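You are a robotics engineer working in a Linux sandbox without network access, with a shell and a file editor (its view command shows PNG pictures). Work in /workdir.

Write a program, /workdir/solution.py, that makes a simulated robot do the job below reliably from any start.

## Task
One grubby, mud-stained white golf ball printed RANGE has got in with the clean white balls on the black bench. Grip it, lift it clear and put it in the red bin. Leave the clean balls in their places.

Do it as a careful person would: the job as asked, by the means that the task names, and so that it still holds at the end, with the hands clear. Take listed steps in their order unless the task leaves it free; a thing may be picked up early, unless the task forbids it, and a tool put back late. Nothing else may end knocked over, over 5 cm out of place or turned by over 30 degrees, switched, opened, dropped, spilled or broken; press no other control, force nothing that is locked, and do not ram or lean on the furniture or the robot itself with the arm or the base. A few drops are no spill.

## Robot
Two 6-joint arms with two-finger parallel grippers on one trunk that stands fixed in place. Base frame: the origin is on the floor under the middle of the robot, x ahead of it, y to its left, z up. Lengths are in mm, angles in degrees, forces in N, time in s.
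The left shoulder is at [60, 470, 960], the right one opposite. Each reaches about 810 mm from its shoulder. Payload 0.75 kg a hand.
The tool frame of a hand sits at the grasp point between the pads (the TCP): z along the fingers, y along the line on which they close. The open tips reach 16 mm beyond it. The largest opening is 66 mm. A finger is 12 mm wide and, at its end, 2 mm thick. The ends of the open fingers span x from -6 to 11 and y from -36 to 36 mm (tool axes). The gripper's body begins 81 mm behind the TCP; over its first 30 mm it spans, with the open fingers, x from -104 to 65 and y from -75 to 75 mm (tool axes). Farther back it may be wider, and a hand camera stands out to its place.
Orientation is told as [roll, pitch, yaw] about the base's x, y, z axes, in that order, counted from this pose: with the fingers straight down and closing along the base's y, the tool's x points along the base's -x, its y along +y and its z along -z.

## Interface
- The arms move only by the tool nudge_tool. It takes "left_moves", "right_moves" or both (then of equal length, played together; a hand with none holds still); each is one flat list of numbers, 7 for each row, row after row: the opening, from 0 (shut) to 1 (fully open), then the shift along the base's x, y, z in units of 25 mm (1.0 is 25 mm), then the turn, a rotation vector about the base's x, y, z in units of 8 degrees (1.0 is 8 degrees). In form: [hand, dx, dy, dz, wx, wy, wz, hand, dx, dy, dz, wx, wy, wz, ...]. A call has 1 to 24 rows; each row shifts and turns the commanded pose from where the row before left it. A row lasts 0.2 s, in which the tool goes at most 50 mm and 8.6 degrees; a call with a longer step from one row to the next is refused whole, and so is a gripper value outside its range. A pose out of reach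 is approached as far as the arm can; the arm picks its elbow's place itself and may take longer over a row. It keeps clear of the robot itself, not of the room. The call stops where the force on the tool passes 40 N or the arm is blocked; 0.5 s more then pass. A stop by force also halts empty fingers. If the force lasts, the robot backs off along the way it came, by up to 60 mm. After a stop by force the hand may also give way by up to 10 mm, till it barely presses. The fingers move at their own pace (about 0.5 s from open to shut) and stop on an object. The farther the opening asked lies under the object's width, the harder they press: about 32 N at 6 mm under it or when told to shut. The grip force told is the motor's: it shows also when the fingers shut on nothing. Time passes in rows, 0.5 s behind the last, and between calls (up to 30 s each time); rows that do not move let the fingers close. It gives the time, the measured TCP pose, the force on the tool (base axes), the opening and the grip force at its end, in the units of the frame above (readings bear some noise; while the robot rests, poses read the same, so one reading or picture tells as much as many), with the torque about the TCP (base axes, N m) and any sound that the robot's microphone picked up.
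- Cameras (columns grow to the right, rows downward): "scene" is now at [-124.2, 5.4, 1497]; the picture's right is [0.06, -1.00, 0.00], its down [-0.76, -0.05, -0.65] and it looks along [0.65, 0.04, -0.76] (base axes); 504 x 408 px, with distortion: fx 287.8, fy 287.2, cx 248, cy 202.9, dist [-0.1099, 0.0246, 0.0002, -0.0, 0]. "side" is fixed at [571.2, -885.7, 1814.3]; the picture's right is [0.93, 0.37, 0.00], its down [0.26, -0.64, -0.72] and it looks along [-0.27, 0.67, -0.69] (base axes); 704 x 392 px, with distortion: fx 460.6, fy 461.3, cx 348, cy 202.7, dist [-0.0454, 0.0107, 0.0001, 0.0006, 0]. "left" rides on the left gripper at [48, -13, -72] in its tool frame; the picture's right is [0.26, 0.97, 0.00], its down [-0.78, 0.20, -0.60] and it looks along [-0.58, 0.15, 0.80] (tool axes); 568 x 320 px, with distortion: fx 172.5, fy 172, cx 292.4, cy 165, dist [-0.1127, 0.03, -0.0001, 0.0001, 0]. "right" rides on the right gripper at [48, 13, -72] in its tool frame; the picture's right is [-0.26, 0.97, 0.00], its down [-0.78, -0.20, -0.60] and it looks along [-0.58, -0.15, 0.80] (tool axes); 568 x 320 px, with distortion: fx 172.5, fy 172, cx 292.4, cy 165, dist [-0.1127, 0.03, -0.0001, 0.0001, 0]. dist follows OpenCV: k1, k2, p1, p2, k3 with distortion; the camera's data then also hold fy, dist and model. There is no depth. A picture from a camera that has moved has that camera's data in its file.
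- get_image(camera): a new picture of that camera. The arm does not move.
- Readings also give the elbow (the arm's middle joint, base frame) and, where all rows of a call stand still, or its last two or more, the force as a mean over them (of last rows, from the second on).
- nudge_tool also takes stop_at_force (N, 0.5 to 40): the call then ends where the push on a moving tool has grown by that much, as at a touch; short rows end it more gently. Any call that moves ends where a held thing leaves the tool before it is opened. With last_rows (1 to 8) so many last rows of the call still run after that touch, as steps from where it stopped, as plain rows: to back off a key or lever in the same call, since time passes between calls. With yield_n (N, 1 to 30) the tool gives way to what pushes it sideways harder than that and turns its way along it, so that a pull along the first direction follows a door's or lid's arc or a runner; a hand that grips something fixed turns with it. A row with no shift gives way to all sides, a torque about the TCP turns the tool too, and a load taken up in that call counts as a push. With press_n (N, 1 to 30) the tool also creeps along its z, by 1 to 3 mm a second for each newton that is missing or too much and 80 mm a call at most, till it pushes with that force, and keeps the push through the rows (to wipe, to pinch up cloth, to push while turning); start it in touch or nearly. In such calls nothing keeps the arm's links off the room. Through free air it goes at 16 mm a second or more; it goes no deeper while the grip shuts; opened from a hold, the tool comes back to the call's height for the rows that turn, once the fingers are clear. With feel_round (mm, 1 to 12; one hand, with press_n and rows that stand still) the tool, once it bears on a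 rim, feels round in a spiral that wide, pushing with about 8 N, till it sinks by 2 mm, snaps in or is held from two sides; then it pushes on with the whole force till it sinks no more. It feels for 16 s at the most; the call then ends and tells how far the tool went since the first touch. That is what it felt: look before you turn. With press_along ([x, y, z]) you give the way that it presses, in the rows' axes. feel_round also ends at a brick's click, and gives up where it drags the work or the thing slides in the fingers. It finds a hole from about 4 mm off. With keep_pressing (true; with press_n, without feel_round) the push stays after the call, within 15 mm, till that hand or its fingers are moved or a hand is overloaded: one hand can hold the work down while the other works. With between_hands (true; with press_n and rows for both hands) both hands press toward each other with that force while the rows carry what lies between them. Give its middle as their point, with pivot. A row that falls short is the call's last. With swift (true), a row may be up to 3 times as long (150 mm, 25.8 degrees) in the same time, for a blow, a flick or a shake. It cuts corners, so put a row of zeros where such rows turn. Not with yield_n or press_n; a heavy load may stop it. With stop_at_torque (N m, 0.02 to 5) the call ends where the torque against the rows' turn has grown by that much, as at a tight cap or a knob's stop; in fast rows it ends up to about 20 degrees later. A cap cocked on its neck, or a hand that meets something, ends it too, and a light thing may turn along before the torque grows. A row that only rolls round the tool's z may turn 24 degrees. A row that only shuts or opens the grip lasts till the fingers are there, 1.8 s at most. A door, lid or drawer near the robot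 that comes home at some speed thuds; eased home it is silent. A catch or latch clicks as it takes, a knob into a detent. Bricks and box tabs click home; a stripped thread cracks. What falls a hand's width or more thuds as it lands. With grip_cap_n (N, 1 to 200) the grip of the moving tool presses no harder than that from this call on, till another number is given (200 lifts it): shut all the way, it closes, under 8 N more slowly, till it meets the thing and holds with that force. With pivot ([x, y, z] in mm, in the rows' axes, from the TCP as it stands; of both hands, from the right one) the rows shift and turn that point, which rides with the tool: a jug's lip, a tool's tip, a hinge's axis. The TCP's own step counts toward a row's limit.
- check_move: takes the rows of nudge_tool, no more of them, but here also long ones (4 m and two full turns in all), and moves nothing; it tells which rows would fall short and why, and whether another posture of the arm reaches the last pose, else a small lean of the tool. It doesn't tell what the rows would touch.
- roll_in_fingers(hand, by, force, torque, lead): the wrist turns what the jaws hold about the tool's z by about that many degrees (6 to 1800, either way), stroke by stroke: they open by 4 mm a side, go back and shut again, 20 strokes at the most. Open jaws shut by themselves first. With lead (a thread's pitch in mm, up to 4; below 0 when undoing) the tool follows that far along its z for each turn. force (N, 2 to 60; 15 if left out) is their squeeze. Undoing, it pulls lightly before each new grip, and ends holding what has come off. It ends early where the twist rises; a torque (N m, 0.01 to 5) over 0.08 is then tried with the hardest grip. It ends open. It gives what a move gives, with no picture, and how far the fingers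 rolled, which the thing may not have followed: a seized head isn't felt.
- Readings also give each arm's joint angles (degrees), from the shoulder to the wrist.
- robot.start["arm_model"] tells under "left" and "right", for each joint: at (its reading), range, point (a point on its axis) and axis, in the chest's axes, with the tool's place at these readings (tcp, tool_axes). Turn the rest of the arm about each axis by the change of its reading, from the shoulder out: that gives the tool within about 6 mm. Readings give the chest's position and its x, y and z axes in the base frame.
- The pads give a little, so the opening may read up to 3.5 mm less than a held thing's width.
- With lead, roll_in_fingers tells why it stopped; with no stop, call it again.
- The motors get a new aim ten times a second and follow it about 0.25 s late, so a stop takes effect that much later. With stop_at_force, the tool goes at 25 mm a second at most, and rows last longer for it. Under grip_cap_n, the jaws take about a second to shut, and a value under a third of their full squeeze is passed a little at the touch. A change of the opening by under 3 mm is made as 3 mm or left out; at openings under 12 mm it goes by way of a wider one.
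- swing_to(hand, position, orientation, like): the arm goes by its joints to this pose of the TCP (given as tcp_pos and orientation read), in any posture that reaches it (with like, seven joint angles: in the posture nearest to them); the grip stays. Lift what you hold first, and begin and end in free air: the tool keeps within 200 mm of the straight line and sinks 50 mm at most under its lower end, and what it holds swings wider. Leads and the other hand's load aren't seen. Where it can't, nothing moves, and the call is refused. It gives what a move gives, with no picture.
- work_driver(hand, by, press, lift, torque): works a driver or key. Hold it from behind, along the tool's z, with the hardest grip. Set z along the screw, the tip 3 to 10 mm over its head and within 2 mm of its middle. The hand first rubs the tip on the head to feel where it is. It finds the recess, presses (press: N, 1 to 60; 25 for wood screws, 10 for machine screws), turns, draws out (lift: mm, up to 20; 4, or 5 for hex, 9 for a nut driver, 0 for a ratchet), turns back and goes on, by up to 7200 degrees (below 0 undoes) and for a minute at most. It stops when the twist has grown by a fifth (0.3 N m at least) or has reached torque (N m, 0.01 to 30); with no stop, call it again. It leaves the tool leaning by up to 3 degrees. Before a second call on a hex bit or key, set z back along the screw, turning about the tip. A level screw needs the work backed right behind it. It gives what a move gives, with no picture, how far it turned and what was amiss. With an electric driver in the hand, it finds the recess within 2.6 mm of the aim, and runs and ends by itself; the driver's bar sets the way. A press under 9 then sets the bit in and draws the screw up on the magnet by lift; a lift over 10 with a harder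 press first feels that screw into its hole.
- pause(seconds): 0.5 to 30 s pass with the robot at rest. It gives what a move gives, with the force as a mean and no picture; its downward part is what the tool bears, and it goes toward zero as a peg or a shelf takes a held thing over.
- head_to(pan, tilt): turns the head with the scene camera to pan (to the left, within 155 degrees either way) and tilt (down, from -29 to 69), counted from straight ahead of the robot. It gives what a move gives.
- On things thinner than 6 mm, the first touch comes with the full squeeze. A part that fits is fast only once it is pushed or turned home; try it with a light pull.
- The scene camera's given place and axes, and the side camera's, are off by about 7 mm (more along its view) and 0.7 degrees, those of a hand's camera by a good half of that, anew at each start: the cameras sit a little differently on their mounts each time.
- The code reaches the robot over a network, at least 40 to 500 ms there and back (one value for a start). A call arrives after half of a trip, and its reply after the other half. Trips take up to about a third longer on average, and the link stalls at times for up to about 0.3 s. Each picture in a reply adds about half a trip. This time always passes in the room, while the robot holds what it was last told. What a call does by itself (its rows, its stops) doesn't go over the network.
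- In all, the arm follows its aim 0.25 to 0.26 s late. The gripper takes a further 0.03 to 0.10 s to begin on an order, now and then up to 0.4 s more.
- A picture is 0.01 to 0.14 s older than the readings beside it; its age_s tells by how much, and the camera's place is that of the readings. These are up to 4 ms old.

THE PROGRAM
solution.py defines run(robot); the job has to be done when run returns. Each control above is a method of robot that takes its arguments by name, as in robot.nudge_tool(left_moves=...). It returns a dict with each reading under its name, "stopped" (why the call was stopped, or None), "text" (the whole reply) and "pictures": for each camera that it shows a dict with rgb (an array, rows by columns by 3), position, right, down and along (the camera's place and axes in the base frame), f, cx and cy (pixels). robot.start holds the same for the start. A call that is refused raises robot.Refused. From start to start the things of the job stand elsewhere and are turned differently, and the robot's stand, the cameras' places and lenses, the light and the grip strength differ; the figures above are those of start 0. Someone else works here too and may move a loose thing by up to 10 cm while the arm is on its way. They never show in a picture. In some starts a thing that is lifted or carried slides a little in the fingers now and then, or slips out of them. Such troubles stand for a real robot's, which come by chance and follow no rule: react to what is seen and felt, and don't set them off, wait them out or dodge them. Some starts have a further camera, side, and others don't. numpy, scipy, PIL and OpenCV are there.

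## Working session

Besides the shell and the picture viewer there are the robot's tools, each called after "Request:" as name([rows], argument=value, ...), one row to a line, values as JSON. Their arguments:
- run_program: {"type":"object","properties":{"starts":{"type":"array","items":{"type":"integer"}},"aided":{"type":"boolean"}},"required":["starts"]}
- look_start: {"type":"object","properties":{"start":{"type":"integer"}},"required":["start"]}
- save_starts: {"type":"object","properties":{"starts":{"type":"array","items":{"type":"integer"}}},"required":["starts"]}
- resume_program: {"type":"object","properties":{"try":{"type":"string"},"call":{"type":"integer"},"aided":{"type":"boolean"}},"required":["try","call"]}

Start 0 reads:
t: 0.0
left_tcp_pos: [300.1, 469.6, 1158.3]
left_orientation: [0.0, 0.4, 0.1]
left_contact_force: [-0.3, 0.5, 0.1]
left_ft_torque: [0.03, -0.03, 0.05]
left_width: 66.0
left_grasp_force: 0.1
left_joint angles: [0.1, -19.3, 0.0, 90.8, 0.0, 108.9, 0.1]
left_elbow: [17.1, 470.0, 1263.0]
right_tcp_pos: [234.9, -676.0, 1205.6]
right_orientation: [1.2, 1.0, -0.1]
right_contact_force: [-0.4, -0.2, -1.0]
right_ft_torque: [-0.07, -0.03, -0.06]
right_width: 66.0
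right_grasp_force: 0.2
right_joint angles: [-49.7, -9.4, 0.0, 71.6, 0.0, 119.3, -49.6]
right_elbow: [66.1, -478.0, 1266.0]
chest position: [0.1, -0.0, 960.1]
chest axes: [[1.0, 0.0, 0.0], [0.0, 1.0, 0.0], [0.0, 0.0, 1.0]]
head pan, tilt: [3.7, 49.3]
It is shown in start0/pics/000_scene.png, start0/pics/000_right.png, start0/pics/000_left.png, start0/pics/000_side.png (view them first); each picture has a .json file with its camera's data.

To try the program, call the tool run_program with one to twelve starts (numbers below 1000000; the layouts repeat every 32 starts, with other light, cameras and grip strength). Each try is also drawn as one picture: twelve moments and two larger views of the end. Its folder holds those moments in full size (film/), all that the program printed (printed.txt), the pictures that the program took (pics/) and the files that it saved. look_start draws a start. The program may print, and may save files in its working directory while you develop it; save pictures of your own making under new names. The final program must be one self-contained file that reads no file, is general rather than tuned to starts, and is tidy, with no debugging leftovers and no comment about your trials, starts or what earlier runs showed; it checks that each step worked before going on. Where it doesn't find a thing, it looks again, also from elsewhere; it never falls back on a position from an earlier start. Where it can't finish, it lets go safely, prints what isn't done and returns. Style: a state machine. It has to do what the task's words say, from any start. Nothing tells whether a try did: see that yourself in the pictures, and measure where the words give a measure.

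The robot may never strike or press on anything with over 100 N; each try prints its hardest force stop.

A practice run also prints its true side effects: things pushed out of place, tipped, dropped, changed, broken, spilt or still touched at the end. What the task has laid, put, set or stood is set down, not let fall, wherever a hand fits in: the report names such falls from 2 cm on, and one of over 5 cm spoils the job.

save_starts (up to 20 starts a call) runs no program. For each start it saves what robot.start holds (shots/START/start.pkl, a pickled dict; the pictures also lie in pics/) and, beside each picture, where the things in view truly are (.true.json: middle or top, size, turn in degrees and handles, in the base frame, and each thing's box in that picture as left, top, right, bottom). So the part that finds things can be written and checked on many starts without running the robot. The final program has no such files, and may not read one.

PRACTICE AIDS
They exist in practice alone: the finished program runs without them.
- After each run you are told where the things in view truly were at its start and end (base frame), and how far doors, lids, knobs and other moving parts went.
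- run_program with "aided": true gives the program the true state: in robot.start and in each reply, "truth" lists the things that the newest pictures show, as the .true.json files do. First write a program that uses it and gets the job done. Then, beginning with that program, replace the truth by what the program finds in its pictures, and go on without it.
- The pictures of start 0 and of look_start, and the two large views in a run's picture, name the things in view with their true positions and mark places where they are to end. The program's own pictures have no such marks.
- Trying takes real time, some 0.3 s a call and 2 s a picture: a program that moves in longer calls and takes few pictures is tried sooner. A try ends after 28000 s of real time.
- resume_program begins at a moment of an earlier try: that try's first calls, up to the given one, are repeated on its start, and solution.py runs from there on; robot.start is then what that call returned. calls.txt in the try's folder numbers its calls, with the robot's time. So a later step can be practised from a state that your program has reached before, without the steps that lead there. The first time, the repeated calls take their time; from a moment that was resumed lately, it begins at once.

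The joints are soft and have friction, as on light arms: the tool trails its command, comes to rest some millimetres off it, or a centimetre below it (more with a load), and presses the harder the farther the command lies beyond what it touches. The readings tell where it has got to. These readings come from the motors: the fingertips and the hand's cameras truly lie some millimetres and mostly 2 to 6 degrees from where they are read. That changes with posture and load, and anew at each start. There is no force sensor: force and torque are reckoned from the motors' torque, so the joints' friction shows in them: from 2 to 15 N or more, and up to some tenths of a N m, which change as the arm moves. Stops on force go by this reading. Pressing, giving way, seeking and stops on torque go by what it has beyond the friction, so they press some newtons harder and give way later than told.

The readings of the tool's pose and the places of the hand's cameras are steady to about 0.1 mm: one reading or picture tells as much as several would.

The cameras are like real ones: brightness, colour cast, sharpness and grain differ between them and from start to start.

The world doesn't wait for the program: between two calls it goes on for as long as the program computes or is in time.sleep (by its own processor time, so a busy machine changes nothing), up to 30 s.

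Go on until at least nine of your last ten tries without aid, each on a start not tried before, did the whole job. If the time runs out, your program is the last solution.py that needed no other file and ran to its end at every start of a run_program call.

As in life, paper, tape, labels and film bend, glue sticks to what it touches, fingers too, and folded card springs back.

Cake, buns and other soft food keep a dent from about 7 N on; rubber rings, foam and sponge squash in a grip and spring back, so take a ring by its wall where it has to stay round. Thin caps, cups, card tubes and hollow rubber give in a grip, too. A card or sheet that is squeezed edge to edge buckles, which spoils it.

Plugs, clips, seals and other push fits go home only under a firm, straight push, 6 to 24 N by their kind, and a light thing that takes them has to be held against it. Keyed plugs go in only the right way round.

```bash
cd /workdir; ls -laR . | head -50; cat start0/pics/*.json
```

```text
.:
total 16
drwxr-xr-x  4 agent agent 4096 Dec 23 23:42 .
drwxr-xr-x 22 root  root  4096 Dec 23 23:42 ..
drwxr-xr-x  2 agent agent 4096 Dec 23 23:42 pics
drwxr-xr-x  3 agent agent 4096 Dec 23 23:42 start0

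./pics:
total 8
drwxr-xr-x 2 agent agent 4096 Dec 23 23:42 .
drwxr-xr-x 4 agent agent 4096 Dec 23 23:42 ..

./start0:
total 12
drwxr-xr-x 3 agent agent 4096 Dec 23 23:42 .
drwxr-xr-x 4 agent agent 4096 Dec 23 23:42 ..
drwxr-xr-x 2 agent agent 4096 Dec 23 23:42 pics

./start0/pics:
total 1360
drwxr-xr-x 2 agent agent   4096 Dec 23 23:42 .
drwxr-xr-x 3 agent agent   4096 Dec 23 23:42 ..
-rw-r--r-- 1 agent agent    272 Jan  1  1970 000_left.json
-rw-r--r-- 1 agent agent 280044 Jan  1  1970 000_left.png
-rw-r--r-- 1 agent agent    275 Jan  1  1970 000_right.json
-rw-r--r-- 1 agent agent 250077 Jan  1  1970 000_right.png
-rw-r--r-- 1 agent agent    271 Jan  1  1970 000_scene.json
-rw-r--r-- 1 agent agent 365432 Jan  1  1970 000_scene.png
-rw-r--r-- 1 agent agent    274 Jan  1  1970 000_side.json
-rw-r--r-- 1 agent agent 458923 Jan  1  1970 000_side.png
{"position": [252.0, 456.6, 1230.8], "right": [-0.2577, 0.9662, 0.0022], "down": [0.7801, 0.2067, 0.5905], "along": [0.5702, 0.1539, -0.807], "f": 172.5, "cx": 292.4, "cy": 165.0, "fy": 172.0, "dist": [-0.1127, 0.03, -0.0001, 0.0001, 0], "model": "radial", "age_s": 0.048}{"position": [188.2, -664.8, 1279.4], "right": [0.2579, 0.9661, 0.0143], "down": [0.7864, -0.2184, 0.5778], "along": [0.5613, -0.1378, -0.8161], "f": 172.5, "cx": 292.4, "cy": 165.0, "fy": 172.0, "dist": [-0.1127, 0.03, -0.0001, 0.0001, 0], "model": "radial", "age_s": 0.041}{"position": [-124.2, 5.4, 1497.0], "right": [0.0642, -0.9979, 0.0], "down": [-0.7562, -0.0487, -0.6525], "along": [0.6512, 0.0419, -0.7578], "f": 287.8, "cx": 248.0, "cy": 202.9, "fy": 287.2, "dist": [-0.1099, 0.0246, 0.0002, -0.0, 0], "model": "radial", "age_s": 0.045}{"position": [571.2, -885.7, 1814.3], "right": [0.9288, 0.3707, 0.0], "down": [0.2564, -0.6425, -0.7221], "along": [-0.2677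, 0.6707, -0.6918], "f": 460.6, "cx": 348.0, "cy": 202.7, "fy": 461.3, "dist": [-0.0454, 0.0107, 0.0001, 0.0006, 0], "model": "radial", "age_s": 0.031}
```

View /workdir/start0/pics/000_scene.png

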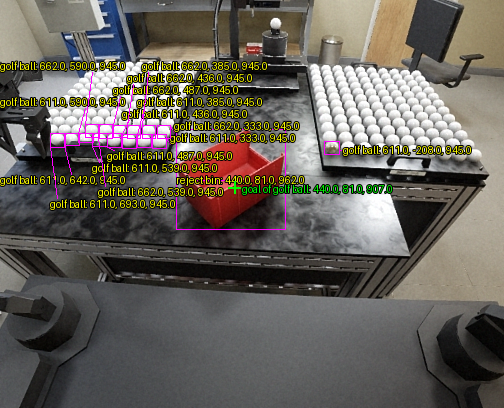

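View /workdir/start0/pics/000_right.png

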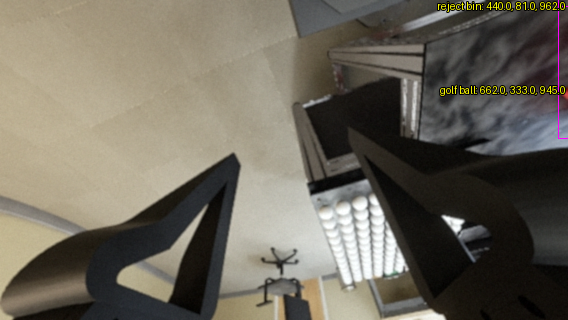

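View /workdir/start0/pics/000_left.png

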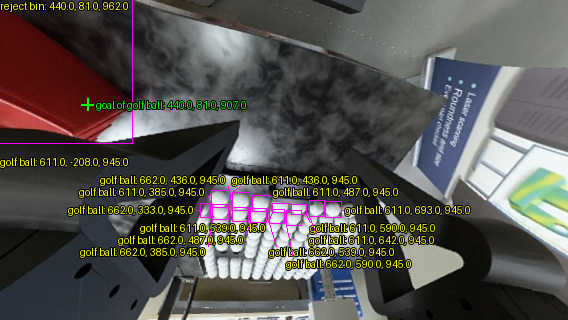

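View /workdir/start0/pics/000_side.png

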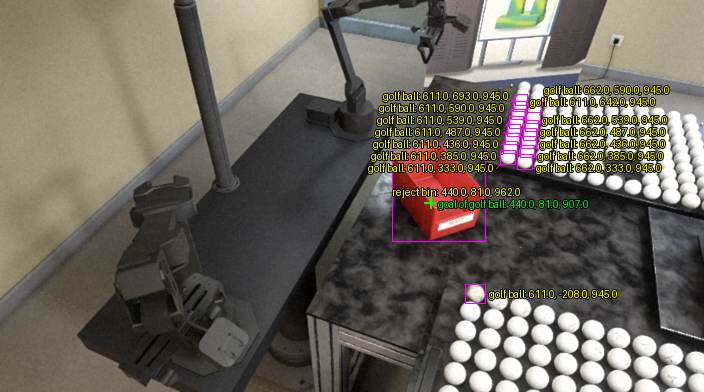

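Request:
save_starts(starts=[0,1,2,3,4,5,6,7,8,9,10,11,12,13,14,15,16,17,18,19])

```text
shots/0: start.pkl, pics/000_scene.true.json, pics/000_right.true.json, pics/000_left.true.json, pics/000_side.true.json
shots/1: start.pkl, pics/000_scene.true.json, pics/000_right.true.json, pics/000_left.true.json, pics/000_side.true.json
shots/2: start.pkl, pics/000_scene.true.json, pics/000_right.true.json, pics/000_left.true.json, pics/000_side.true.json
shots/3: start.pkl, pics/000_scene.true.json, pics/000_right.true.json, pics/000_left.true.json, pics/000_side.true.json
shots/4: start.pkl, pics/000_scene.true.json, pics/000_right.true.json, pics/000_left.true.json, pics/000_side.true.json
shots/5: start.pkl, pics/000_scene.true.json, pics/000_right.true.json, pics/000_left.true.json, pics/000_side.true.json
shots/6: start.pkl, pics/000_scene.true.json, pics/000_right.true.json, pics/000_left.true.json, pics/000_side.true.json
shots/7: start.pkl, pics/000_scene.true.json, pics/000_right.true.json, pics/000_left.true.json, pics/000_side.true.json
shots/8: start.pkl, pics/000_scene.true.json, pics/000_right.true.json, pics/000_left.true.json, pics/000_side.true.json
shots/9: start.pkl, pics/000_scene.true.json, pics/000_right.true.json, pics/000_left.true.json, pics/000_side.true.json
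shots/10: start.pkl, pics/000_scene.true.json, pics/000_right.true.json, pics/000_left.true.json, pics/000_side.true.json
shots/11: start.pkl, pics/000_scene.true.json, pics/000_right.true.json, pics/000_left.true.json, pics/000_side.true.json
shots/12: start.pkl, pics/000_scene.true.json, pics/000_right.true.json, pics/000_left.true.json, pics/000_side.true.json
shots/13: start.pkl, pics/000_scene.true.json, pics/000_right.true.json, pics/000_left.true.json, pics/000_side.true.json
shots/14: start.pkl, pics/000_scene.true.json, pics/000_right.true.json, pics/000_left.true.json, pics/000_side.true.json
shots/15: start.pkl, pics/000_scene.true.json, pics/000_right.true.json, pics/000_left.true.json, pics/000_side.true.json
shots/16: start.pkl, pics/000_scene.true.json, pics/000_right.true.json, pics/000_left.true.json, pics/000_side.true.json
shots/17: start.pkl, pics/000_scene.true.json, pics/000_right.true.json, pics/000_left.true.json, pics/000_side.true.json
shots/18: start.pkl, pics/000_scene.true.json, pics/000_right.true.json, pics/000_left.true.json, pics/000_side.true.json
shots/19: start.pkl, pics/000_scene.true.json, pics/000_right.true.json, pics/000_left.true.json, pics/000_side.true.json
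```

```bash
cd /workdir; ls -R shots | head -40; cat shots/0/pics/*scene*.true.json; nproc; free -g; python3 -c "import cv2,scipy,numpy;print(cv2.__version__,scipy.__version__,numpy.__version__)"; pip list 2>/dev/null
```

```text
shots:
0
1
10
11
12
13
14
15
16
17
18
19
2
3
4
5
6
7
8
9

shots/0:
pics
start.pkl

shots/0/pics:
000_left.json
000_left.png
000_left.true.json
000_right.json
000_right.png
000_right.true.json
000_scene.json
000_scene.png
000_scene.true.json
000_side.json
000_side.png
000_side.true.json

{"time_s": 0.0, "things": [{"name": "golf ball", "centre": [611.0, -208.0, 945.0], "size": [43.0, 43.0, 43.0], "yaw": 92.0, "tilt": 6, "foot_top_z": [921.0, 969.0], "box": [324, 141, 339, 154]}, {"name": "reject bin", "centre": [440.0, 81.0, 962.0], "size": [150.0, 235.0, 125.0], "yaw": 44.0, "tilt": 0, "foot_top_z": [900.0, 1025.0], "handles": [[520.0, -1.0, 965.0]], "box": [176, 129, 285, 229]}, {"name": "golf ball", "centre": [611.0, 487.0, 945.0], "size": [43.0, 43.0, 43.0], "yaw": -124.0, "tilt": 126, "foot_top_z": [908.0, 982.0], "box": [107, 133, 121, 147]}, {"name": "golf ball", "centre": [611.0, 436.0, 945.0], "size": [43.0, 43.0, 43.0], "yaw": 41.0, "tilt": 70, "foot_top_z": [918.0, 973.0], "box": [122, 134, 136, 148]}, {"name": "golf ball", "centre": [611.0, 539.0, 945.0], "size": [43.0, 43.0, 43.0], "yaw": 48.0, "tilt": 62, "foot_top_z": [913.0, 977.0], "box": [92, 133, 107, 146]}, {"name": "golf ball", "centre": [611.0, 385.0, 945.0], "size": [43.0, 43.0, 43.0], "yaw": -161.0, "tilt": 138, "foot_top_z": [912.0, 978.0], "box": [137, 134, 151, 147]}, {"name": "golf ball", "centre": [611.0, 590.0, 945.0], "size": [43.0, 43.0, 43.0], "yaw": 90.0, "tilt": 54, "foot_top_z": [913.0, 977.0], "box": [78, 133, 93, 142]}, {"name": "golf ball", "centre": [611.0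, 333.0, 945.0], "size": [43.0, 43.0, 43.0], "yaw": -79.0, "tilt": 102, "foot_top_z": [912.0, 978.0], "box": [152, 134, 166, 148]}, {"name": "golf ball", "centre": [611.0, 642.0, 945.0], "size": [43.0, 43.0, 43.0], "yaw": -77.0, "tilt": 129, "foot_top_z": [913.0, 977.0], "box": [64, 133, 79, 145]}, {"name": "golf ball", "centre": [662.0, 487.0, 945.0], "size": [43.0, 43.0, 43.0], "yaw": 46.0, "tilt": 51, "foot_top_z": [909.0, 981.0], "box": [113, 125, 127, 137]}, {"name": "golf ball", "centre": [662.0, 436.0, 945.0], "size": [43.0, 43.0, 43.0], "yaw": 142.0, "tilt": 122, "foot_top_z": [910.0, 980.0], "box": [127, 125, 140, 138]}, {"name": "golf ball", "centre": [662.0, 539.0, 945.0], "size": [43.0, 43.0, 43.0], "yaw": -170.0, "tilt": 20, "foot_top_z": [915.0, 975.0], "box": [98, 124, 112, 138]}, {"name": "golf ball", "centre": [662.0, 385.0, 945.0], "size": [43.0, 43.0, 43.0], "yaw": 140.0, "tilt": 133, "foot_top_z": [913.0, 978.0], "box": [142, 125, 155, 138]}, {"name": "golf ball", "centre": [611.0, 693.0, 945.0], "size": [43.0, 43.0, 43.0], "yaw": -55.0, "tilt": 122, "foot_top_z": [909.0, 981.0], "box": [50, 133, 65, 147]}, {"name": "golf ball", "centre": [662.0, 590.0, 945.0], "size": [43.0, 43.0, 43.0], "yaw": -139.0, "tilt": 21, "foot_top_z": [916.0, 974.0], "box": [85, 124, 99, 137]}, {"name": "golf ball", "centre": [662.0, 333.0, 945.0], "size": [43.0, 43.0, 43.0], "yaw": -163.0, "tilt": 105, "foot_top_z": [914.0, 976.0], "box": [157, 125, 170, 138]}]}2
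               total        used        free      shared  buff/cache   available
Mem:               3           0           3           0           0           3
Swap:              0           0           0
4.12.0 1.16.1 2.3.5
```

```bash
cd /workdir; cat > /tmp/a.py <<'E'
import pickle, json, numpy as np
from PIL import Image
s=pickle.load(open('shots/0/start.pkl','rb'))
for k,v in s.items():
    if k=='pictures':
        for c,p in v.items(): print(c,{a:(b if a!='rgb' else b.shape) for a,b in p.items()})
    else: print(k,repr(v))
for i in range(20):
    s=pickle.load(open(f'shots/{i}/start.pkl','rb'))
    t=json.load(open(f'shots/{i}/pics/000_scene.true.json'))['things']
    print(i,list(s['pictures']),[(x['name'],x['centre'],x['size'],x['yaw']) for x in t[:2]],set(x['name'] for x in t), s['left_tcp_pos'],s['right_tcp_pos'],s['chest position'])
for k in range(0,20,6):
    ims=[pickle.load(open(f'shots/{i}/start.pkl','rb'))['pictures']['scene']['rgb'] for i in range(k,min(k+6,20))]
    M=Image.new('RGB',(504*3,408*2))
    for j,im in enumerate(ims): M.paste(Image.fromarray(im),((j%3)*504,(j//3)*408))
    M.save(f'/tmp/m{k}.png')
E
python3 /tmp/a.py
```

```text
stopped None
text 't: 0.0\nleft_tcp_pos: [300.1, 469.6, 1158.3]\nleft_orientation: [0.0, 0.4, 0.1]\nleft_contact_force: [-0.3, 0.5, 0.1]\nleft_ft_torque: [0.03, -0.03, 0.05]\nleft_width: 66.0\nleft_grasp_force: 0.1\nleft_joint angles: [0.1, -19.3, 0.0, 90.8, 0.0, 108.9, 0.1]\nleft_elbow: [17.1, 470.0, 1263.0]\nright_tcp_pos: [234.9, -676.0, 1205.6]\nright_orientation: [1.2, 1.0, -0.1]\nright_contact_force: [-0.4, -0.2, -1.0]\nright_ft_torque: [-0.07, -0.03, -0.06]\nright_width: 66.0\nright_grasp_force: 0.2\nright_joint angles: [-49.7, -9.4, 0.0, 71.6, 0.0, 119.3, -49.6]\nright_elbow: [66.1, -478.0, 1266.0]\nchest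 position: [0.1, -0.0, 960.1]\nchest axes: [[1.0, 0.0, 0.0], [0.0, 1.0, 0.0], [0.0, 0.0, 1.0]]\nhead pan, tilt: [3.7, 49.3]'
t 0.0
left_tcp_pos [300.1, 469.6, 1158.3]
left_orientation [0.0, 0.4, 0.1]
left_contact_force [-0.3, 0.5, 0.1]
left_ft_torque [0.03, -0.03, 0.05]
left_width 66.0
left_grasp_force 0.1
left_joint angles [0.1, -19.3, 0.0, 90.8, 0.0, 108.9, 0.1]
left_elbow [17.1, 470.0, 1263.0]
right_tcp_pos [234.9, -676.0, 1205.6]
right_orientation [1.2, 1.0, -0.1]
right_contact_force [-0.4, -0.2, -1.0]
right_ft_torque [-0.07, -0.03, -0.06]
right_width 66.0
right_grasp_force 0.2
right_joint angles [-49.7, -9.4, 0.0, 71.6, 0.0, 119.3, -49.6]
right_elbow [66.1, -478.0, 1266.0]
chest position [0.1, -0.0, 960.1]
chest axes [[1.0, 0.0, 0.0], [0.0, 1.0, 0.0], [0.0, 0.0, 1.0]]
head pan, tilt [3.7, 49.3]
scene {'position': array([-124.2,    5.4, 1497. ]), 'right': array([ 0.0642, -0.9979,  0.    ]), 'down': array([-0.7562, -0.0487, -0.6525]), 'along': array([ 0.6512,  0.0419, -0.7578]), 'f': 287.8, 'cx': 248.0, 'cy': 202.9, 'fy': 287.2, 'dist': array([-0.1099,  0.0246,  0.0002, -0.    ,  0.    ]), 'model': 'radial', 'age_s': 0.045, 'rgb': (408, 504, 3)}
right {'position': array([ 188.2, -664.8, 1279.4]), 'right': array([0.2579, 0.9661, 0.0143]), 'down': array([ 0.7864, -0.2184,  0.5778]), 'along': array([ 0.5613, -0.1378, -0.8161]), 'f': 172.5, 'cx': 292.4, 'cy': 165.0, 'fy': 172.0, 'dist': array([-1.127e-01,  3.000e-02, -1.000e-04,  1.000e-04,  0.000e+00]), 'model': 'radial', 'age_s': 0.041, 'rgb': (320, 568, 3)}
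left {'position': array([ 252. ,  456.6, 1230.8]), 'right': array([-0.2577,  0.9662,  0.0022]), 'down': array([0.7801, 0.2067, 0.5905]), 'along': array([ 0.5702,  0.1539, -0.807 ]), 'f': 172.5, 'cx': 292.4, 'cy': 165.0, 'fy': 172.0, 'dist': array([-1.127e-01,  3.000e-02, -1.000e-04,  1.000e-04,  0.000e+00]), 'model': 'radial', 'age_s': 0.048, 'rgb': (320, 568, 3)}
side {'position': array([ 571.2, -885.7, 1814.3]), 'right': array([0.9288, 0.3707, 0.    ]), 'down': array([ 0.2564, -0.6425, -0.7221]), 'along': array([-0.2677,  0.6707, -0.6918]), 'f': 460.6, 'cx': 348.0, 'cy': 202.7, 'fy': 461.3, 'dist': array([-0.0454,  0.0107,  0.0001,  0.0006,  0.    ]), 'model': 'radial', 'age_s': 0.031, 'rgb': (392, 704, 3)}
arm_model {'left': {'at': [0.11, -19.3, 0.0, 90.79, -0.04, 108.91, 0.15], 'range': [[-175.0, 175.0], [-104.0, 70.0], [0.0, 0.0], [2.0, 178.0], [-175.0, 175.0], [-105.0, 126.0], [-175.0, 175.0]], 'point': [[60.0, 470.0, -48.0], [60.0, 470.0, 0.0], [60.0, 470.0, 0.0], [17.0, 470.1, 302.8], [206.7, 469.7, 366.3], [301.5, 469.5, 398.1], [300.8, 469.6, 293.3]], 'axis': [[0.0, 0.0, -1.0], [0.0019, 1.0, 0.0], [0.0, 0.0, 0.0], [0.0019, 1.0, 0.0], [-0.9483, 0.0018, -0.3175], [0.0017, 1.0, 0.0007], [0.007, -0.0007, 1.0]], 'slides': [False, False, False, False, False, False, False], 'tcp': [300.2, 469.7, 198.3], 'tool_axes': [[-1.0, -0.0017, 0.0062], [-0.0017, 1.0, 0.0007], [-0.0062, 0.0007, -1.0]]}, 'right': {'at': [-49.65, -9.35, 0.0, 71.64, -0.04, 119.26, -49.61], 'range': [[-175.0, 175.0], [-104.0, 70.0], [0.0, 0.0], [2.0, 178.0], [-175.0, 175.0], [-105.0, 126.0], [-175.0, 175.0]], 'point': [[60.0, -470.0, -48.1], [60.0, -470.0, 0.0], [60.0, -470.0, 0.0], [66.5, -477.6, 305.7], [181.1, -612.5, 398.7], [238.4, -680.0, 445.2], [236.5, -677.9, 340.5]], 'axis': [[0.0, 0.0, 1.0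], [0.7621, 0.6475, 0.0], [0.0, 0.0, 0.0], [0.7621, 0.6475, 0.0], [0.5731, -0.6746, 0.4651], [0.7623, 0.6472, -0.0006], [-0.0178, 0.0201, -0.9996]], 'slides': [False, False, False, False, False, False, False], 'tcp': [234.9, -676.0, 245.6], 'tool_axes': [[-0.9999, 0.0016, 0.0171], [0.0019, 0.9998, 0.0201], [-0.017, 0.0201, -0.9997]]}}
0 ['scene', 'right', 'left', 'side'] [('golf ball', [611.0, -208.0, 945.0], [43.0, 43.0, 43.0], 92.0), ('reject bin', [440.0, 81.0, 962.0], [150.0, 235.0, 125.0], 44.0)] {'golf ball', 'reject bin'} [300.1, 469.6, 1158.3] [234.9, -676.0, 1205.6] [0.1, -0.0, 960.1]
1 ['scene', 'right', 'left', 'side'] [('golf ball', [661.0, -208.0, 945.0], [43.0, 43.0, 43.0], 92.0), ('reject bin', [572.0, 80.0, 962.0], [150.0, 235.0, 125.0], -87.0)] {'golf ball', 'reject bin'} [300.5, 469.9, 1158.3] [238.0, -673.6, 1202.7] [-0.0, -0.0, 960.0]
2 ['scene', 'right', 'left', 'side'] [('golf ball', [611.0, -158.0, 945.0], [43.0, 43.0, 43.0], 92.0), ('reject bin', [341.0, 33.0, 962.0], [150.0, 235.0, 125.0], -4.0)] {'golf ball', 'reject bin'} [300.2, 470.3, 1158.1] [300.4, -469.6, 1158.3] [-0.0, 0.0, 960.2]
3 ['scene', 'right', 'left', 'side'] [('golf ball', [661.0, -158.0, 945.0], [43.0, 43.0, 43.0], 92.0), ('reject bin', [497.0, 79.0, 962.0], [150.0, 235.0, 125.0], 44.0)] {'golf ball', 'reject bin'} [300.4, 470.0, 1157.8] [300.9, -469.9, 1158.1] [0.1, 0.1, 959.9]
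4 ['scene', 'right', 'left', 'side'] [('golf ball', [611.0, -158.0, 945.0], [43.0, 43.0, 43.0], 92.0), ('reject bin', [362.0, 192.0, 962.0], [150.0, 235.0, 125.0], 159.0)] {'golf ball', 'reject bin'} [300.3, 470.4, 1158.1] [300.7, -470.3, 1158.4] [-0.1, -0.1, 960.0]
5 ['scene', 'right', 'left', 'side'] [('golf ball', [611.0, -158.0, 945.0], [43.0, 43.0, 43.0], 92.0), ('reject bin', [494.0, 22.0, 962.0], [150.0, 235.0, 125.0], -53.0)] {'golf ball', 'reject bin'} [300.3, 469.8, 1157.6] [300.3, -470.2, 1158.4] [-0.0, 0.1, 959.9]
6 ['scene', 'right', 'left', 'side'] [('golf ball', [611.0, -158.0, 945.0], [43.0, 43.0, 43.0], 92.0), ('reject bin', [530.0, 86.0, 962.0], [150.0, 235.0, 125.0], 29.0)] {'golf ball', 'reject bin'} [300.5, 469.9, 1158.0] [300.6, -469.9, 1158.0] [0.1, 0.0, 960.0]
7 ['scene', 'right', 'left', 'side'] [('golf ball', [611.0, -158.0, 945.0], [43.0, 43.0, 43.0], 92.0), ('reject bin', [533.0, 107.0, 962.0], [150.0, 235.0, 125.0], 33.0)] {'golf ball', 'reject bin'} [300.6, 470.0, 1157.7] [300.5, -470.1, 1158.4] [-0.0, -0.0, 960.0]
8 ['scene', 'right', 'left', 'side'] [('golf ball', [611.0, -258.0, 945.0], [43.0, 43.0, 43.0], 92.0), ('reject bin', [511.0, 28.0, 962.0], [150.0, 235.0, 125.0], 4.0)] {'golf ball', 'reject bin'} [300.4, 470.0, 1157.9] [300.2, -470.0, 1158.1] [-0.2, 0.1, 960.0]
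9 ['scene', 'right', 'left', 'side'] [('golf ball', [611.0, -208.0, 945.0], [43.0, 43.0, 43.0], 92.0), ('reject bin', [410.0, 68.0, 962.0], [150.0, 235.0, 125.0], -124.0)] {'golf ball', 'reject bin'} [300.1, 470.0, 1157.8] [300.2, -470.5, 1158.4] [-0.0, 0.0, 959.9]
10 ['scene', 'right', 'left', 'side'] [('golf ball', [611.0, -158.0, 945.0], [43.0, 43.0, 43.0], 92.0), ('reject bin', [482.0, 109.0, 962.0], [150.0, 235.0, 125.0], -109.0)] {'golf ball', 'reject bin'} [300.3, 469.5, 1158.6] [300.6, -470.2, 1158.3] [-0.0, 0.0, 960.0]
11 ['scene', 'right', 'left', 'side'] [('golf ball', [611.0, -208.0, 945.0], [43.0, 43.0, 43.0], 92.0), ('reject bin', [523.0, 144.0, 962.0], [150.0, 235.0, 125.0], -122.0)] {'golf ball', 'reject bin'} [300.3, 470.2, 1157.9] [300.2, -469.7, 1158.3] [0.0, -0.0, 959.9]
12 ['scene', 'right', 'left', 'side'] [('golf ball', [661.0, -308.0, 945.0], [43.0, 43.0, 43.0], 92.0), ('reject bin', [472.0, 61.0, 962.0], [150.0, 235.0, 125.0], -59.0)] {'golf ball', 'reject bin'} [300.6, 470.3, 1158.1] [215.0, -692.2, 1205.8] [-0.0, 0.0, 959.9]
13 ['scene', 'right', 'left', 'side'] [('golf ball', [611.0, -158.0, 945.0], [43.0, 43.0, 43.0], 92.0), ('reject bin', [647.0, 70.0, 962.0], [150.0, 235.0, 125.0], 90.0)] {'golf ball', 'reject bin'} [300.1, 469.9, 1158.1] [300.5, -469.7, 1158.7] [-0.0, 0.1, 960.2]
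14 ['scene', 'right', 'left', 'side'] [('golf ball', [611.0, -158.0, 945.0], [43.0, 43.0, 43.0], 92.0), ('reject bin', [509.0, 135.0, 962.0], [150.0, 235.0, 125.0], 8.0)] {'golf ball', 'reject bin'} [300.3, 469.9, 1158.2] [300.6, -470.4, 1157.8] [-0.0, -0.0, 959.9]
15 ['scene', 'right', 'left', 'side'] [('golf ball', [611.0, -108.0, 945.0], [43.0, 43.0, 43.0], 92.0), ('reject bin', [453.0, 94.0, 962.0], [150.0, 235.0, 125.0], 129.0)] {'golf ball', 'reject bin'} [300.2, 469.7, 1157.9] [300.3, -469.9, 1158.3] [-0.0, -0.1, 959.9]
16 ['scene', 'right', 'left', 'side'] [('golf ball', [611.0, -158.0, 945.0], [43.0, 43.0, 43.0], 92.0), ('reject bin', [374.0, -27.0, 962.0], [150.0, 235.0, 125.0], -117.0)] {'golf ball', 'reject bin'} [299.5, 470.6, 1157.9] [286.4, -208.9, 1212.6] [0.2, 0.2, 960.1]
17 ['scene', 'right', 'left', 'side'] [('golf ball', [611.0, -158.0, 945.0], [43.0, 43.0, 43.0], 92.0), ('reject bin', [368.0, 191.0, 962.0], [150.0, 235.0, 125.0], 110.0)] {'golf ball', 'reject bin'} [300.2, 470.7, 1158.1] [300.5, -470.2, 1158.1] [0.1, 0.1, 959.9]
18 ['scene', 'right', 'left', 'side'] [('golf ball', [661.0, -158.0, 945.0], [43.0, 43.0, 43.0], 92.0), ('reject bin', [465.0, 25.0, 962.0], [150.0, 235.0, 125.0], 30.0)] {'golf ball', 'reject bin'} [300.3, 469.9, 1157.5] [300.7, -470.0, 1158.3] [0.0, 0.0, 960.0]
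19 ['scene', 'right', 'left', 'side'] [('golf ball', [611.0, -208.0, 945.0], [43.0, 43.0, 43.0], 92.0), ('reject bin', [405.0, 19.0, 962.0], [150.0, 235.0, 125.0], 67.0)] {'golf ball', 'reject bin'} [300.5, 470.2, 1157.6] [292.8, -199.9, 1212.1] [0.1, -0.2, 960.0]
```

View /tmp/m0.png

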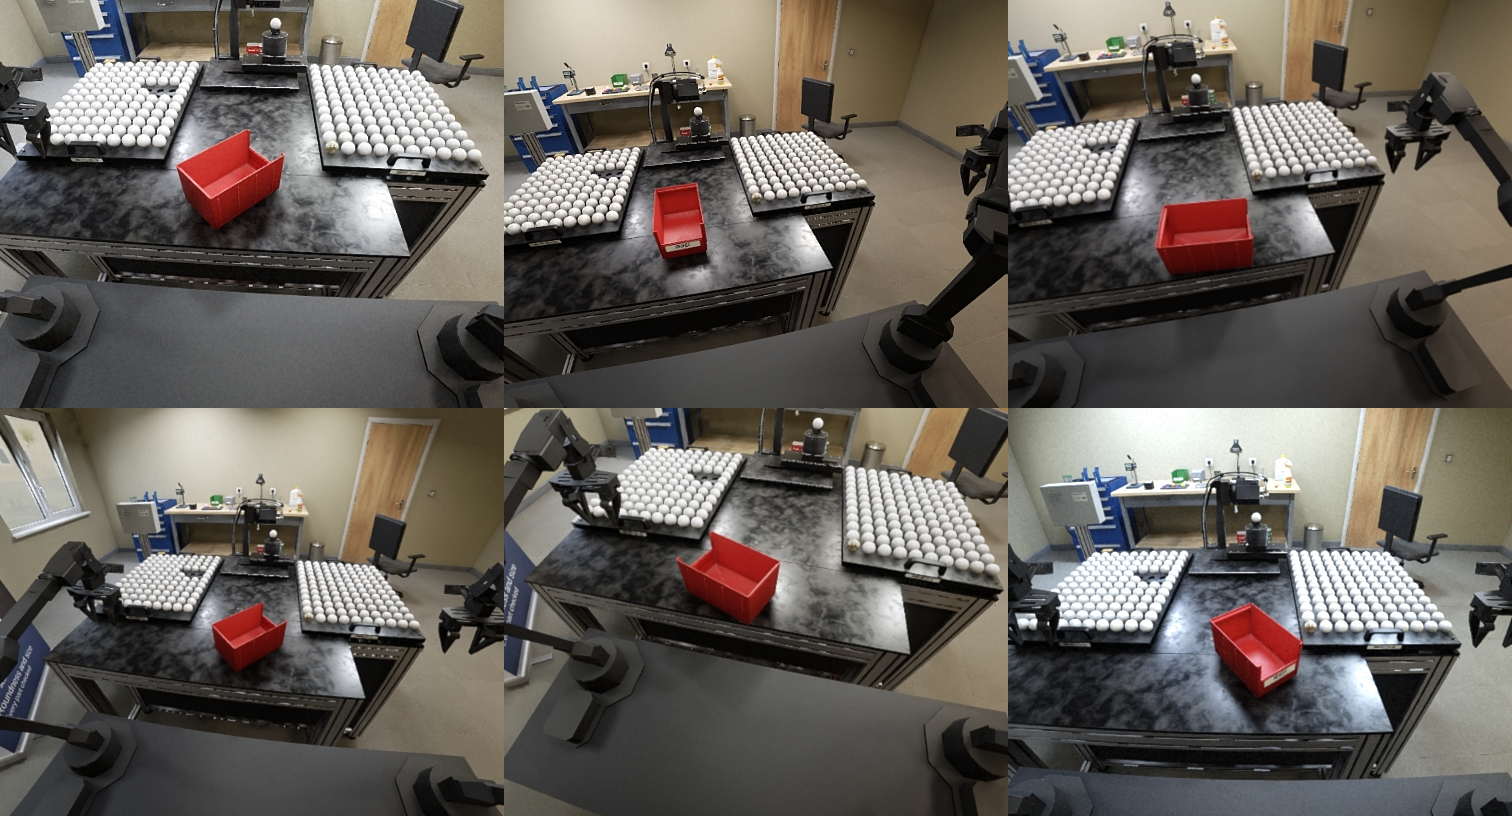

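View /tmp/m6.png

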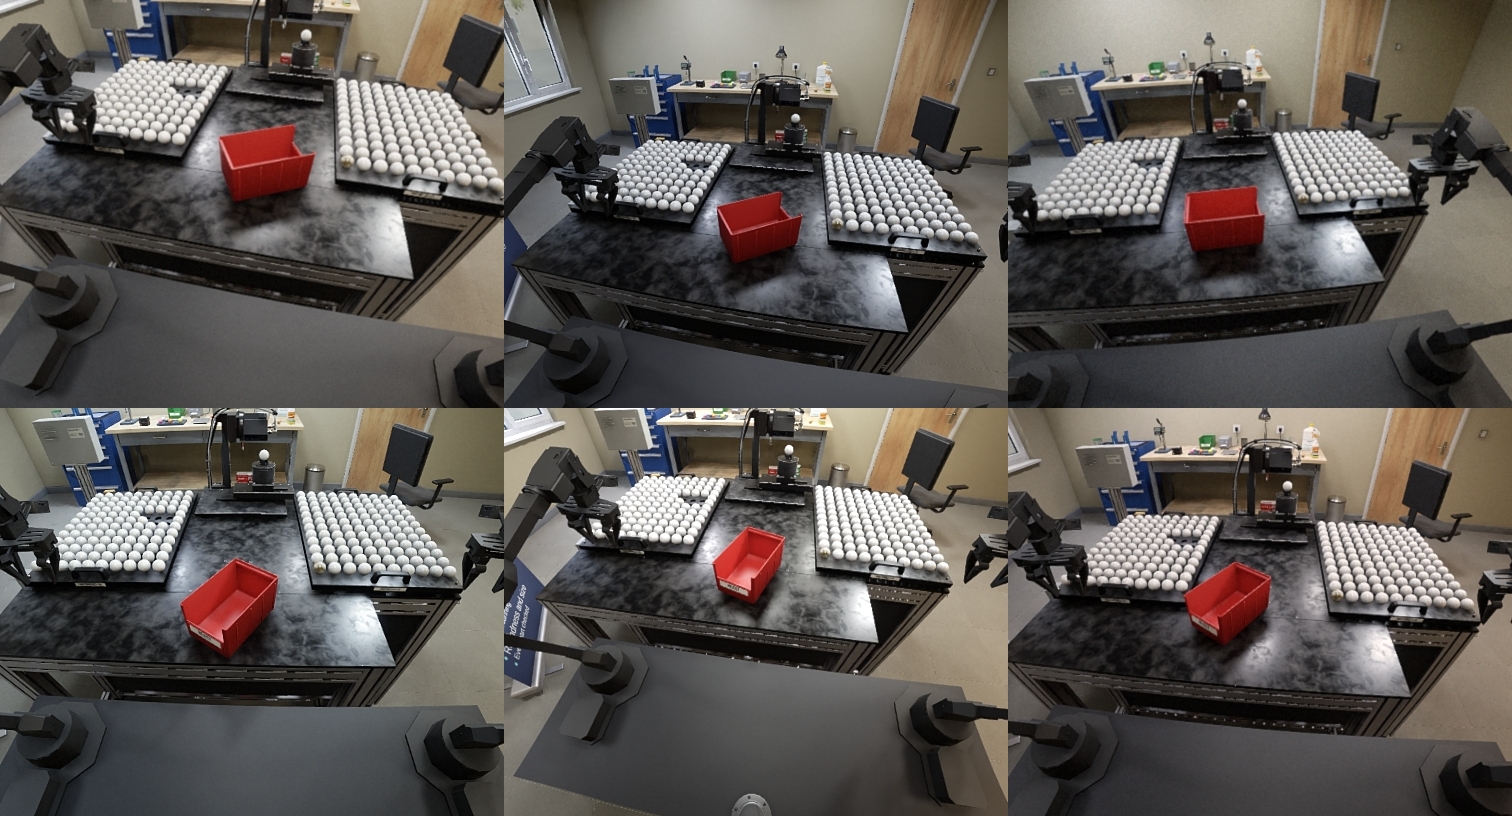

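View /tmp/m12.png

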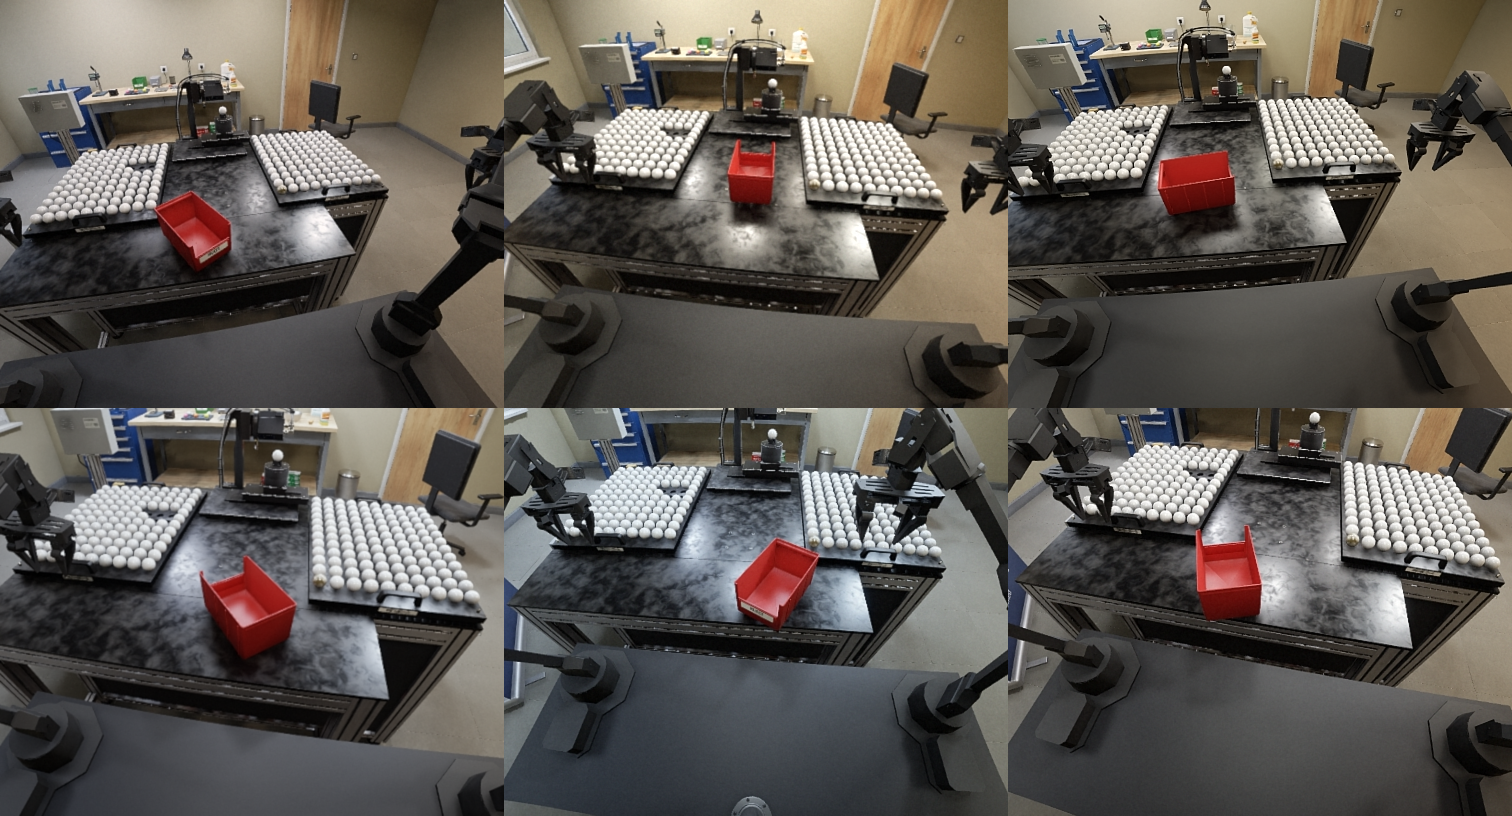

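```bash
cd /workdir; cat > /tmp/b.py <<'E'
import pickle, json, numpy as np
from PIL import Image
for cam in ['scene','side']:
  M=Image.new('RGB',(300*5,300*4))
  for i in range(20):
    s=pickle.load(open(f'shots/{i}/start.pkl','rb'))
    t=json.load(open(f'shots/{i}/pics/000_{cam}.true.json'))['things']
    b=t[0]['box'];c=((b[0]+b[2])//2,(b[1]+b[3])//2)
    im=Image.fromarray(s['pictures'][cam]['rgb']).crop((c[0]-25,c[1]-25,c[0]+25,c[1]+25)).resize((300,300),Image.BICUBIC)
    M.paste(im,((i%5)*300,(i//5)*300))
    p=s['pictures'][cam]
    if cam=='scene': print(i,p['position'],p['f'],p['rgb'].shape,s['head pan, tilt'],s['pictures']['right']['f'],s['pictures']['right']['rgb'].shape, t[0], t[2]['centre'])
  M.save(f'/tmp/z{cam}.png')
E
python3 /tmp/b.py
```

```text
0 [-124.2    5.4 1497. ] 287.8 (408, 504, 3) [3.7, 49.3] 172.5 (320, 568, 3) {'name': 'golf ball', 'centre': [611.0, -208.0, 945.0], 'size': [43.0, 43.0, 43.0], 'yaw': 92.0, 'tilt': 6, 'foot_top_z': [921.0, 969.0], 'box': [324, 141, 339, 154]} [611.0, 487.0, 945.0]
1 [-115.5  -19.  1515.9] 251.8 (408, 504, 3) [-11.7, 36.9] 172.5 (320, 568, 3) {'name': 'golf ball', 'centre': [661.0, -208.0, 945.0], 'size': [43.0, 43.0, 43.0], 'yaw': 92.0, 'tilt': 6, 'foot_top_z': [921.0, 969.0], 'box': [247, 193, 258, 203]} [661.0, 487.0, 945.0]
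2 [-120.1  -17.3 1505.8] 259.4 (408, 504, 3) [-11.3, 43.3] 172.5 (320, 568, 3) {'name': 'golf ball', 'centre': [611.0, -158.0, 945.0], 'size': [43.0, 43.0, 43.0], 'yaw': 92.0, 'tilt': 6, 'foot_top_z': [921.0, 969.0], 'box': [243, 169, 254, 181]} [611.0, -466.0, 945.0]
3 [-114.1   12.1 1516.5] 219.6 (408, 504, 3) [7.4, 36.7] 172.5 (320, 568, 3) {'name': 'golf ball', 'centre': [661.0, -158.0, 945.0], 'size': [43.0, 43.0, 43.0], 'yaw': 92.0, 'tilt': 6, 'foot_top_z': [921.0, 969.0], 'box': [303, 205, 313, 214]} [661.0, -466.0, 945.0]
4 [-130.3   17.8 1491.2] 264.4 (408, 504, 3) [13.1, 53.3] 172.5 (320, 568, 3) {'name': 'golf ball', 'centre': [611.0, -158.0, 945.0], 'size': [43.0, 43.0, 43.0], 'yaw': 92.0, 'tilt': 6, 'foot_top_z': [921.0, 969.0], 'box': [342, 131, 356, 144]} [611.0, 486.0, 945.0]
5 [-112.6    1.9 1518.3] 282.3 (408, 504, 3) [1.2, 35.6] 172.5 (320, 568, 3) {'name': 'golf ball', 'centre': [611.0, -158.0, 945.0], 'size': [43.0, 43.0, 43.0], 'yaw': 92.0, 'tilt': 6, 'foot_top_z': [921.0, 969.0], 'box': [295, 212, 309, 226]} [611.0, -466.0, 945.0]
6 [-123.3   16.8 1500.4] 290.8 (408, 504, 3) [11.3, 46.9] 172.5 (320, 568, 3) {'name': 'golf ball', 'centre': [611.0, -158.0, 945.0], 'size': [43.0, 43.0, 43.0], 'yaw': 92.0, 'tilt': 6, 'foot_top_z': [921.0, 969.0], 'box': [339, 154, 354, 169]} [611.0, -466.0, 945.0]
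7 [-114.    16.8 1518.5] 260.4 (408, 504, 3) [10.2, 35.4] 172.5 (320, 568, 3) {'name': 'golf ball', 'centre': [611.0, -158.0, 945.0], 'size': [43.0, 43.0, 43.0], 'yaw': 92.0, 'tilt': 6, 'foot_top_z': [921.0, 969.0], 'box': [327, 218, 339, 230]} [611.0, 486.0, 945.0]
8 [-114.8  -10.  1514.2] 257.3 (408, 504, 3) [-6.2, 38.1] 172.5 (320, 568, 3) {'name': 'golf ball', 'centre': [611.0, -258.0, 945.0], 'size': [43.0, 43.0, 43.0], 'yaw': 92.0, 'tilt': 6, 'foot_top_z': [921.0, 969.0], 'box': [290, 193, 301, 205]} [611.0, -463.0, 945.0]
9 [-121.8    3.1 1500.2] 271.8 (408, 504, 3) [2.1, 47.0] 172.5 (320, 568, 3) {'name': 'golf ball', 'centre': [611.0, -208.0, 945.0], 'size': [43.0, 43.0, 43.0], 'yaw': 92.0, 'tilt': 6, 'foot_top_z': [921.0, 969.0], 'box': [313, 153, 326, 166]} [611.0, 487.0, 945.0]
10 [-127.    12.  1493.9] 234.5 (408, 504, 3) [8.5, 51.3] 172.5 (320, 568, 3) {'name': 'golf ball', 'centre': [611.0, -158.0, 945.0], 'size': [43.0, 43.0, 43.0], 'yaw': 92.0, 'tilt': 6, 'foot_top_z': [921.0, 969.0], 'box': [315, 139, 326, 151]} [611.0, -466.0, 945.0]
11 [-117.1    8.  1508.9] 268.8 (408, 504, 3) [5.0, 41.3] 172.5 (320, 568, 3) {'name': 'golf ball', 'centre': [611.0, -208.0, 945.0], 'size': [43.0, 43.0, 43.0], 'yaw': 92.0, 'tilt': 6, 'foot_top_z': [921.0, 969.0], 'box': [322, 181, 335, 194]} [611.0, -465.0, 945.0]
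12 [-115.9  -16.9 1514. ] 234.0 (408, 504, 3) [-10.5, 38.1] 172.5 (320, 568, 3) {'name': 'golf ball', 'centre': [661.0, -308.0, 945.0], 'size': [43.0, 43.0, 43.0], 'yaw': 92.0, 'tilt': 6, 'foot_top_z': [921.0, 969.0], 'box': [277, 184, 287, 195]} [661.0, 490.0, 945.0]
13 [-118.1    7.8 1507.2] 247.3 (408, 504, 3) [5.0, 42.5] 172.5 (320, 568, 3) {'name': 'golf ball', 'centre': [611.0, -158.0, 945.0], 'size': [43.0, 43.0, 43.0], 'yaw': 92.0, 'tilt': 6, 'foot_top_z': [921.0, 969.0], 'box': [304, 179, 316, 191]} [611.0, 486.0, 945.0]
14 [-120.8   -7.7 1502.4] 239.1 (408, 504, 3) [-5.1, 45.6] 172.5 (320, 568, 3) {'name': 'golf ball', 'centre': [611.0, -158.0, 945.0], 'size': [43.0, 43.0, 43.0], 'yaw': 92.0, 'tilt': 6, 'foot_top_z': [921.0, 969.0], 'box': [265, 159, 276, 170]} [611.0, -466.0, 945.0]
15 [-120.1   13.1 1504.7] 297.4 (408, 504, 3) [8.6, 44.1] 172.5 (320, 568, 3) {'name': 'golf ball', 'centre': [611.0, -108.0, 945.0], 'size': [43.0, 43.0, 43.0], 'yaw': 92.0, 'tilt': 6, 'foot_top_z': [921.0, 969.0], 'box': [313, 166, 327, 180]} [611.0, -467.0, 945.0]
16 [-128.2    6.4 1491.7] 242.8 (408, 504, 3) [4.7, 52.9] 172.5 (320, 568, 3) {'name': 'golf ball', 'centre': [611.0, -158.0, 945.0], 'size': [43.0, 43.0, 43.0], 'yaw': 92.0, 'tilt': 6, 'foot_top_z': [921.0, 969.0], 'box': [304, 127, 316, 139]} [610.0, 486.0, 945.0]
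17 [-129.1   15.1 1492.1] 266.2 (408, 504, 3) [10.9, 52.7] 172.5 (320, 568, 3) {'name': 'golf ball', 'centre': [611.0, -158.0, 945.0], 'size': [43.0, 43.0, 43.0], 'yaw': 92.0, 'tilt': 6, 'foot_top_z': [921.0, 969.0], 'box': [338, 125, 351, 139]} [611.0, -466.0, 945.0]
18 [-114.3  -15.4 1517.3] 298.5 (408, 504, 3) [-9.4, 36.1] 172.5 (320, 568, 3) {'name': 'golf ball', 'centre': [661.0, -158.0, 945.0], 'size': [43.0, 43.0, 43.0], 'yaw': 92.0, 'tilt': 6, 'foot_top_z': [921.0, 969.0], 'box': [246, 196, 259, 209]} [661.0, -466.0, 945.0]
19 [-116.6   -0.  1509.3] 239.8 (408, 504, 3) [0.0, 41.1] 172.5 (320, 568, 3) {'name': 'golf ball', 'centre': [611.0, -208.0, 945.0], 'size': [43.0, 43.0, 43.0], 'yaw': 92.0, 'tilt': 6, 'foot_top_z': [921.0, 969.0], 'box': [293, 185, 305, 196]} [611.0, 487.0, 945.0]
```

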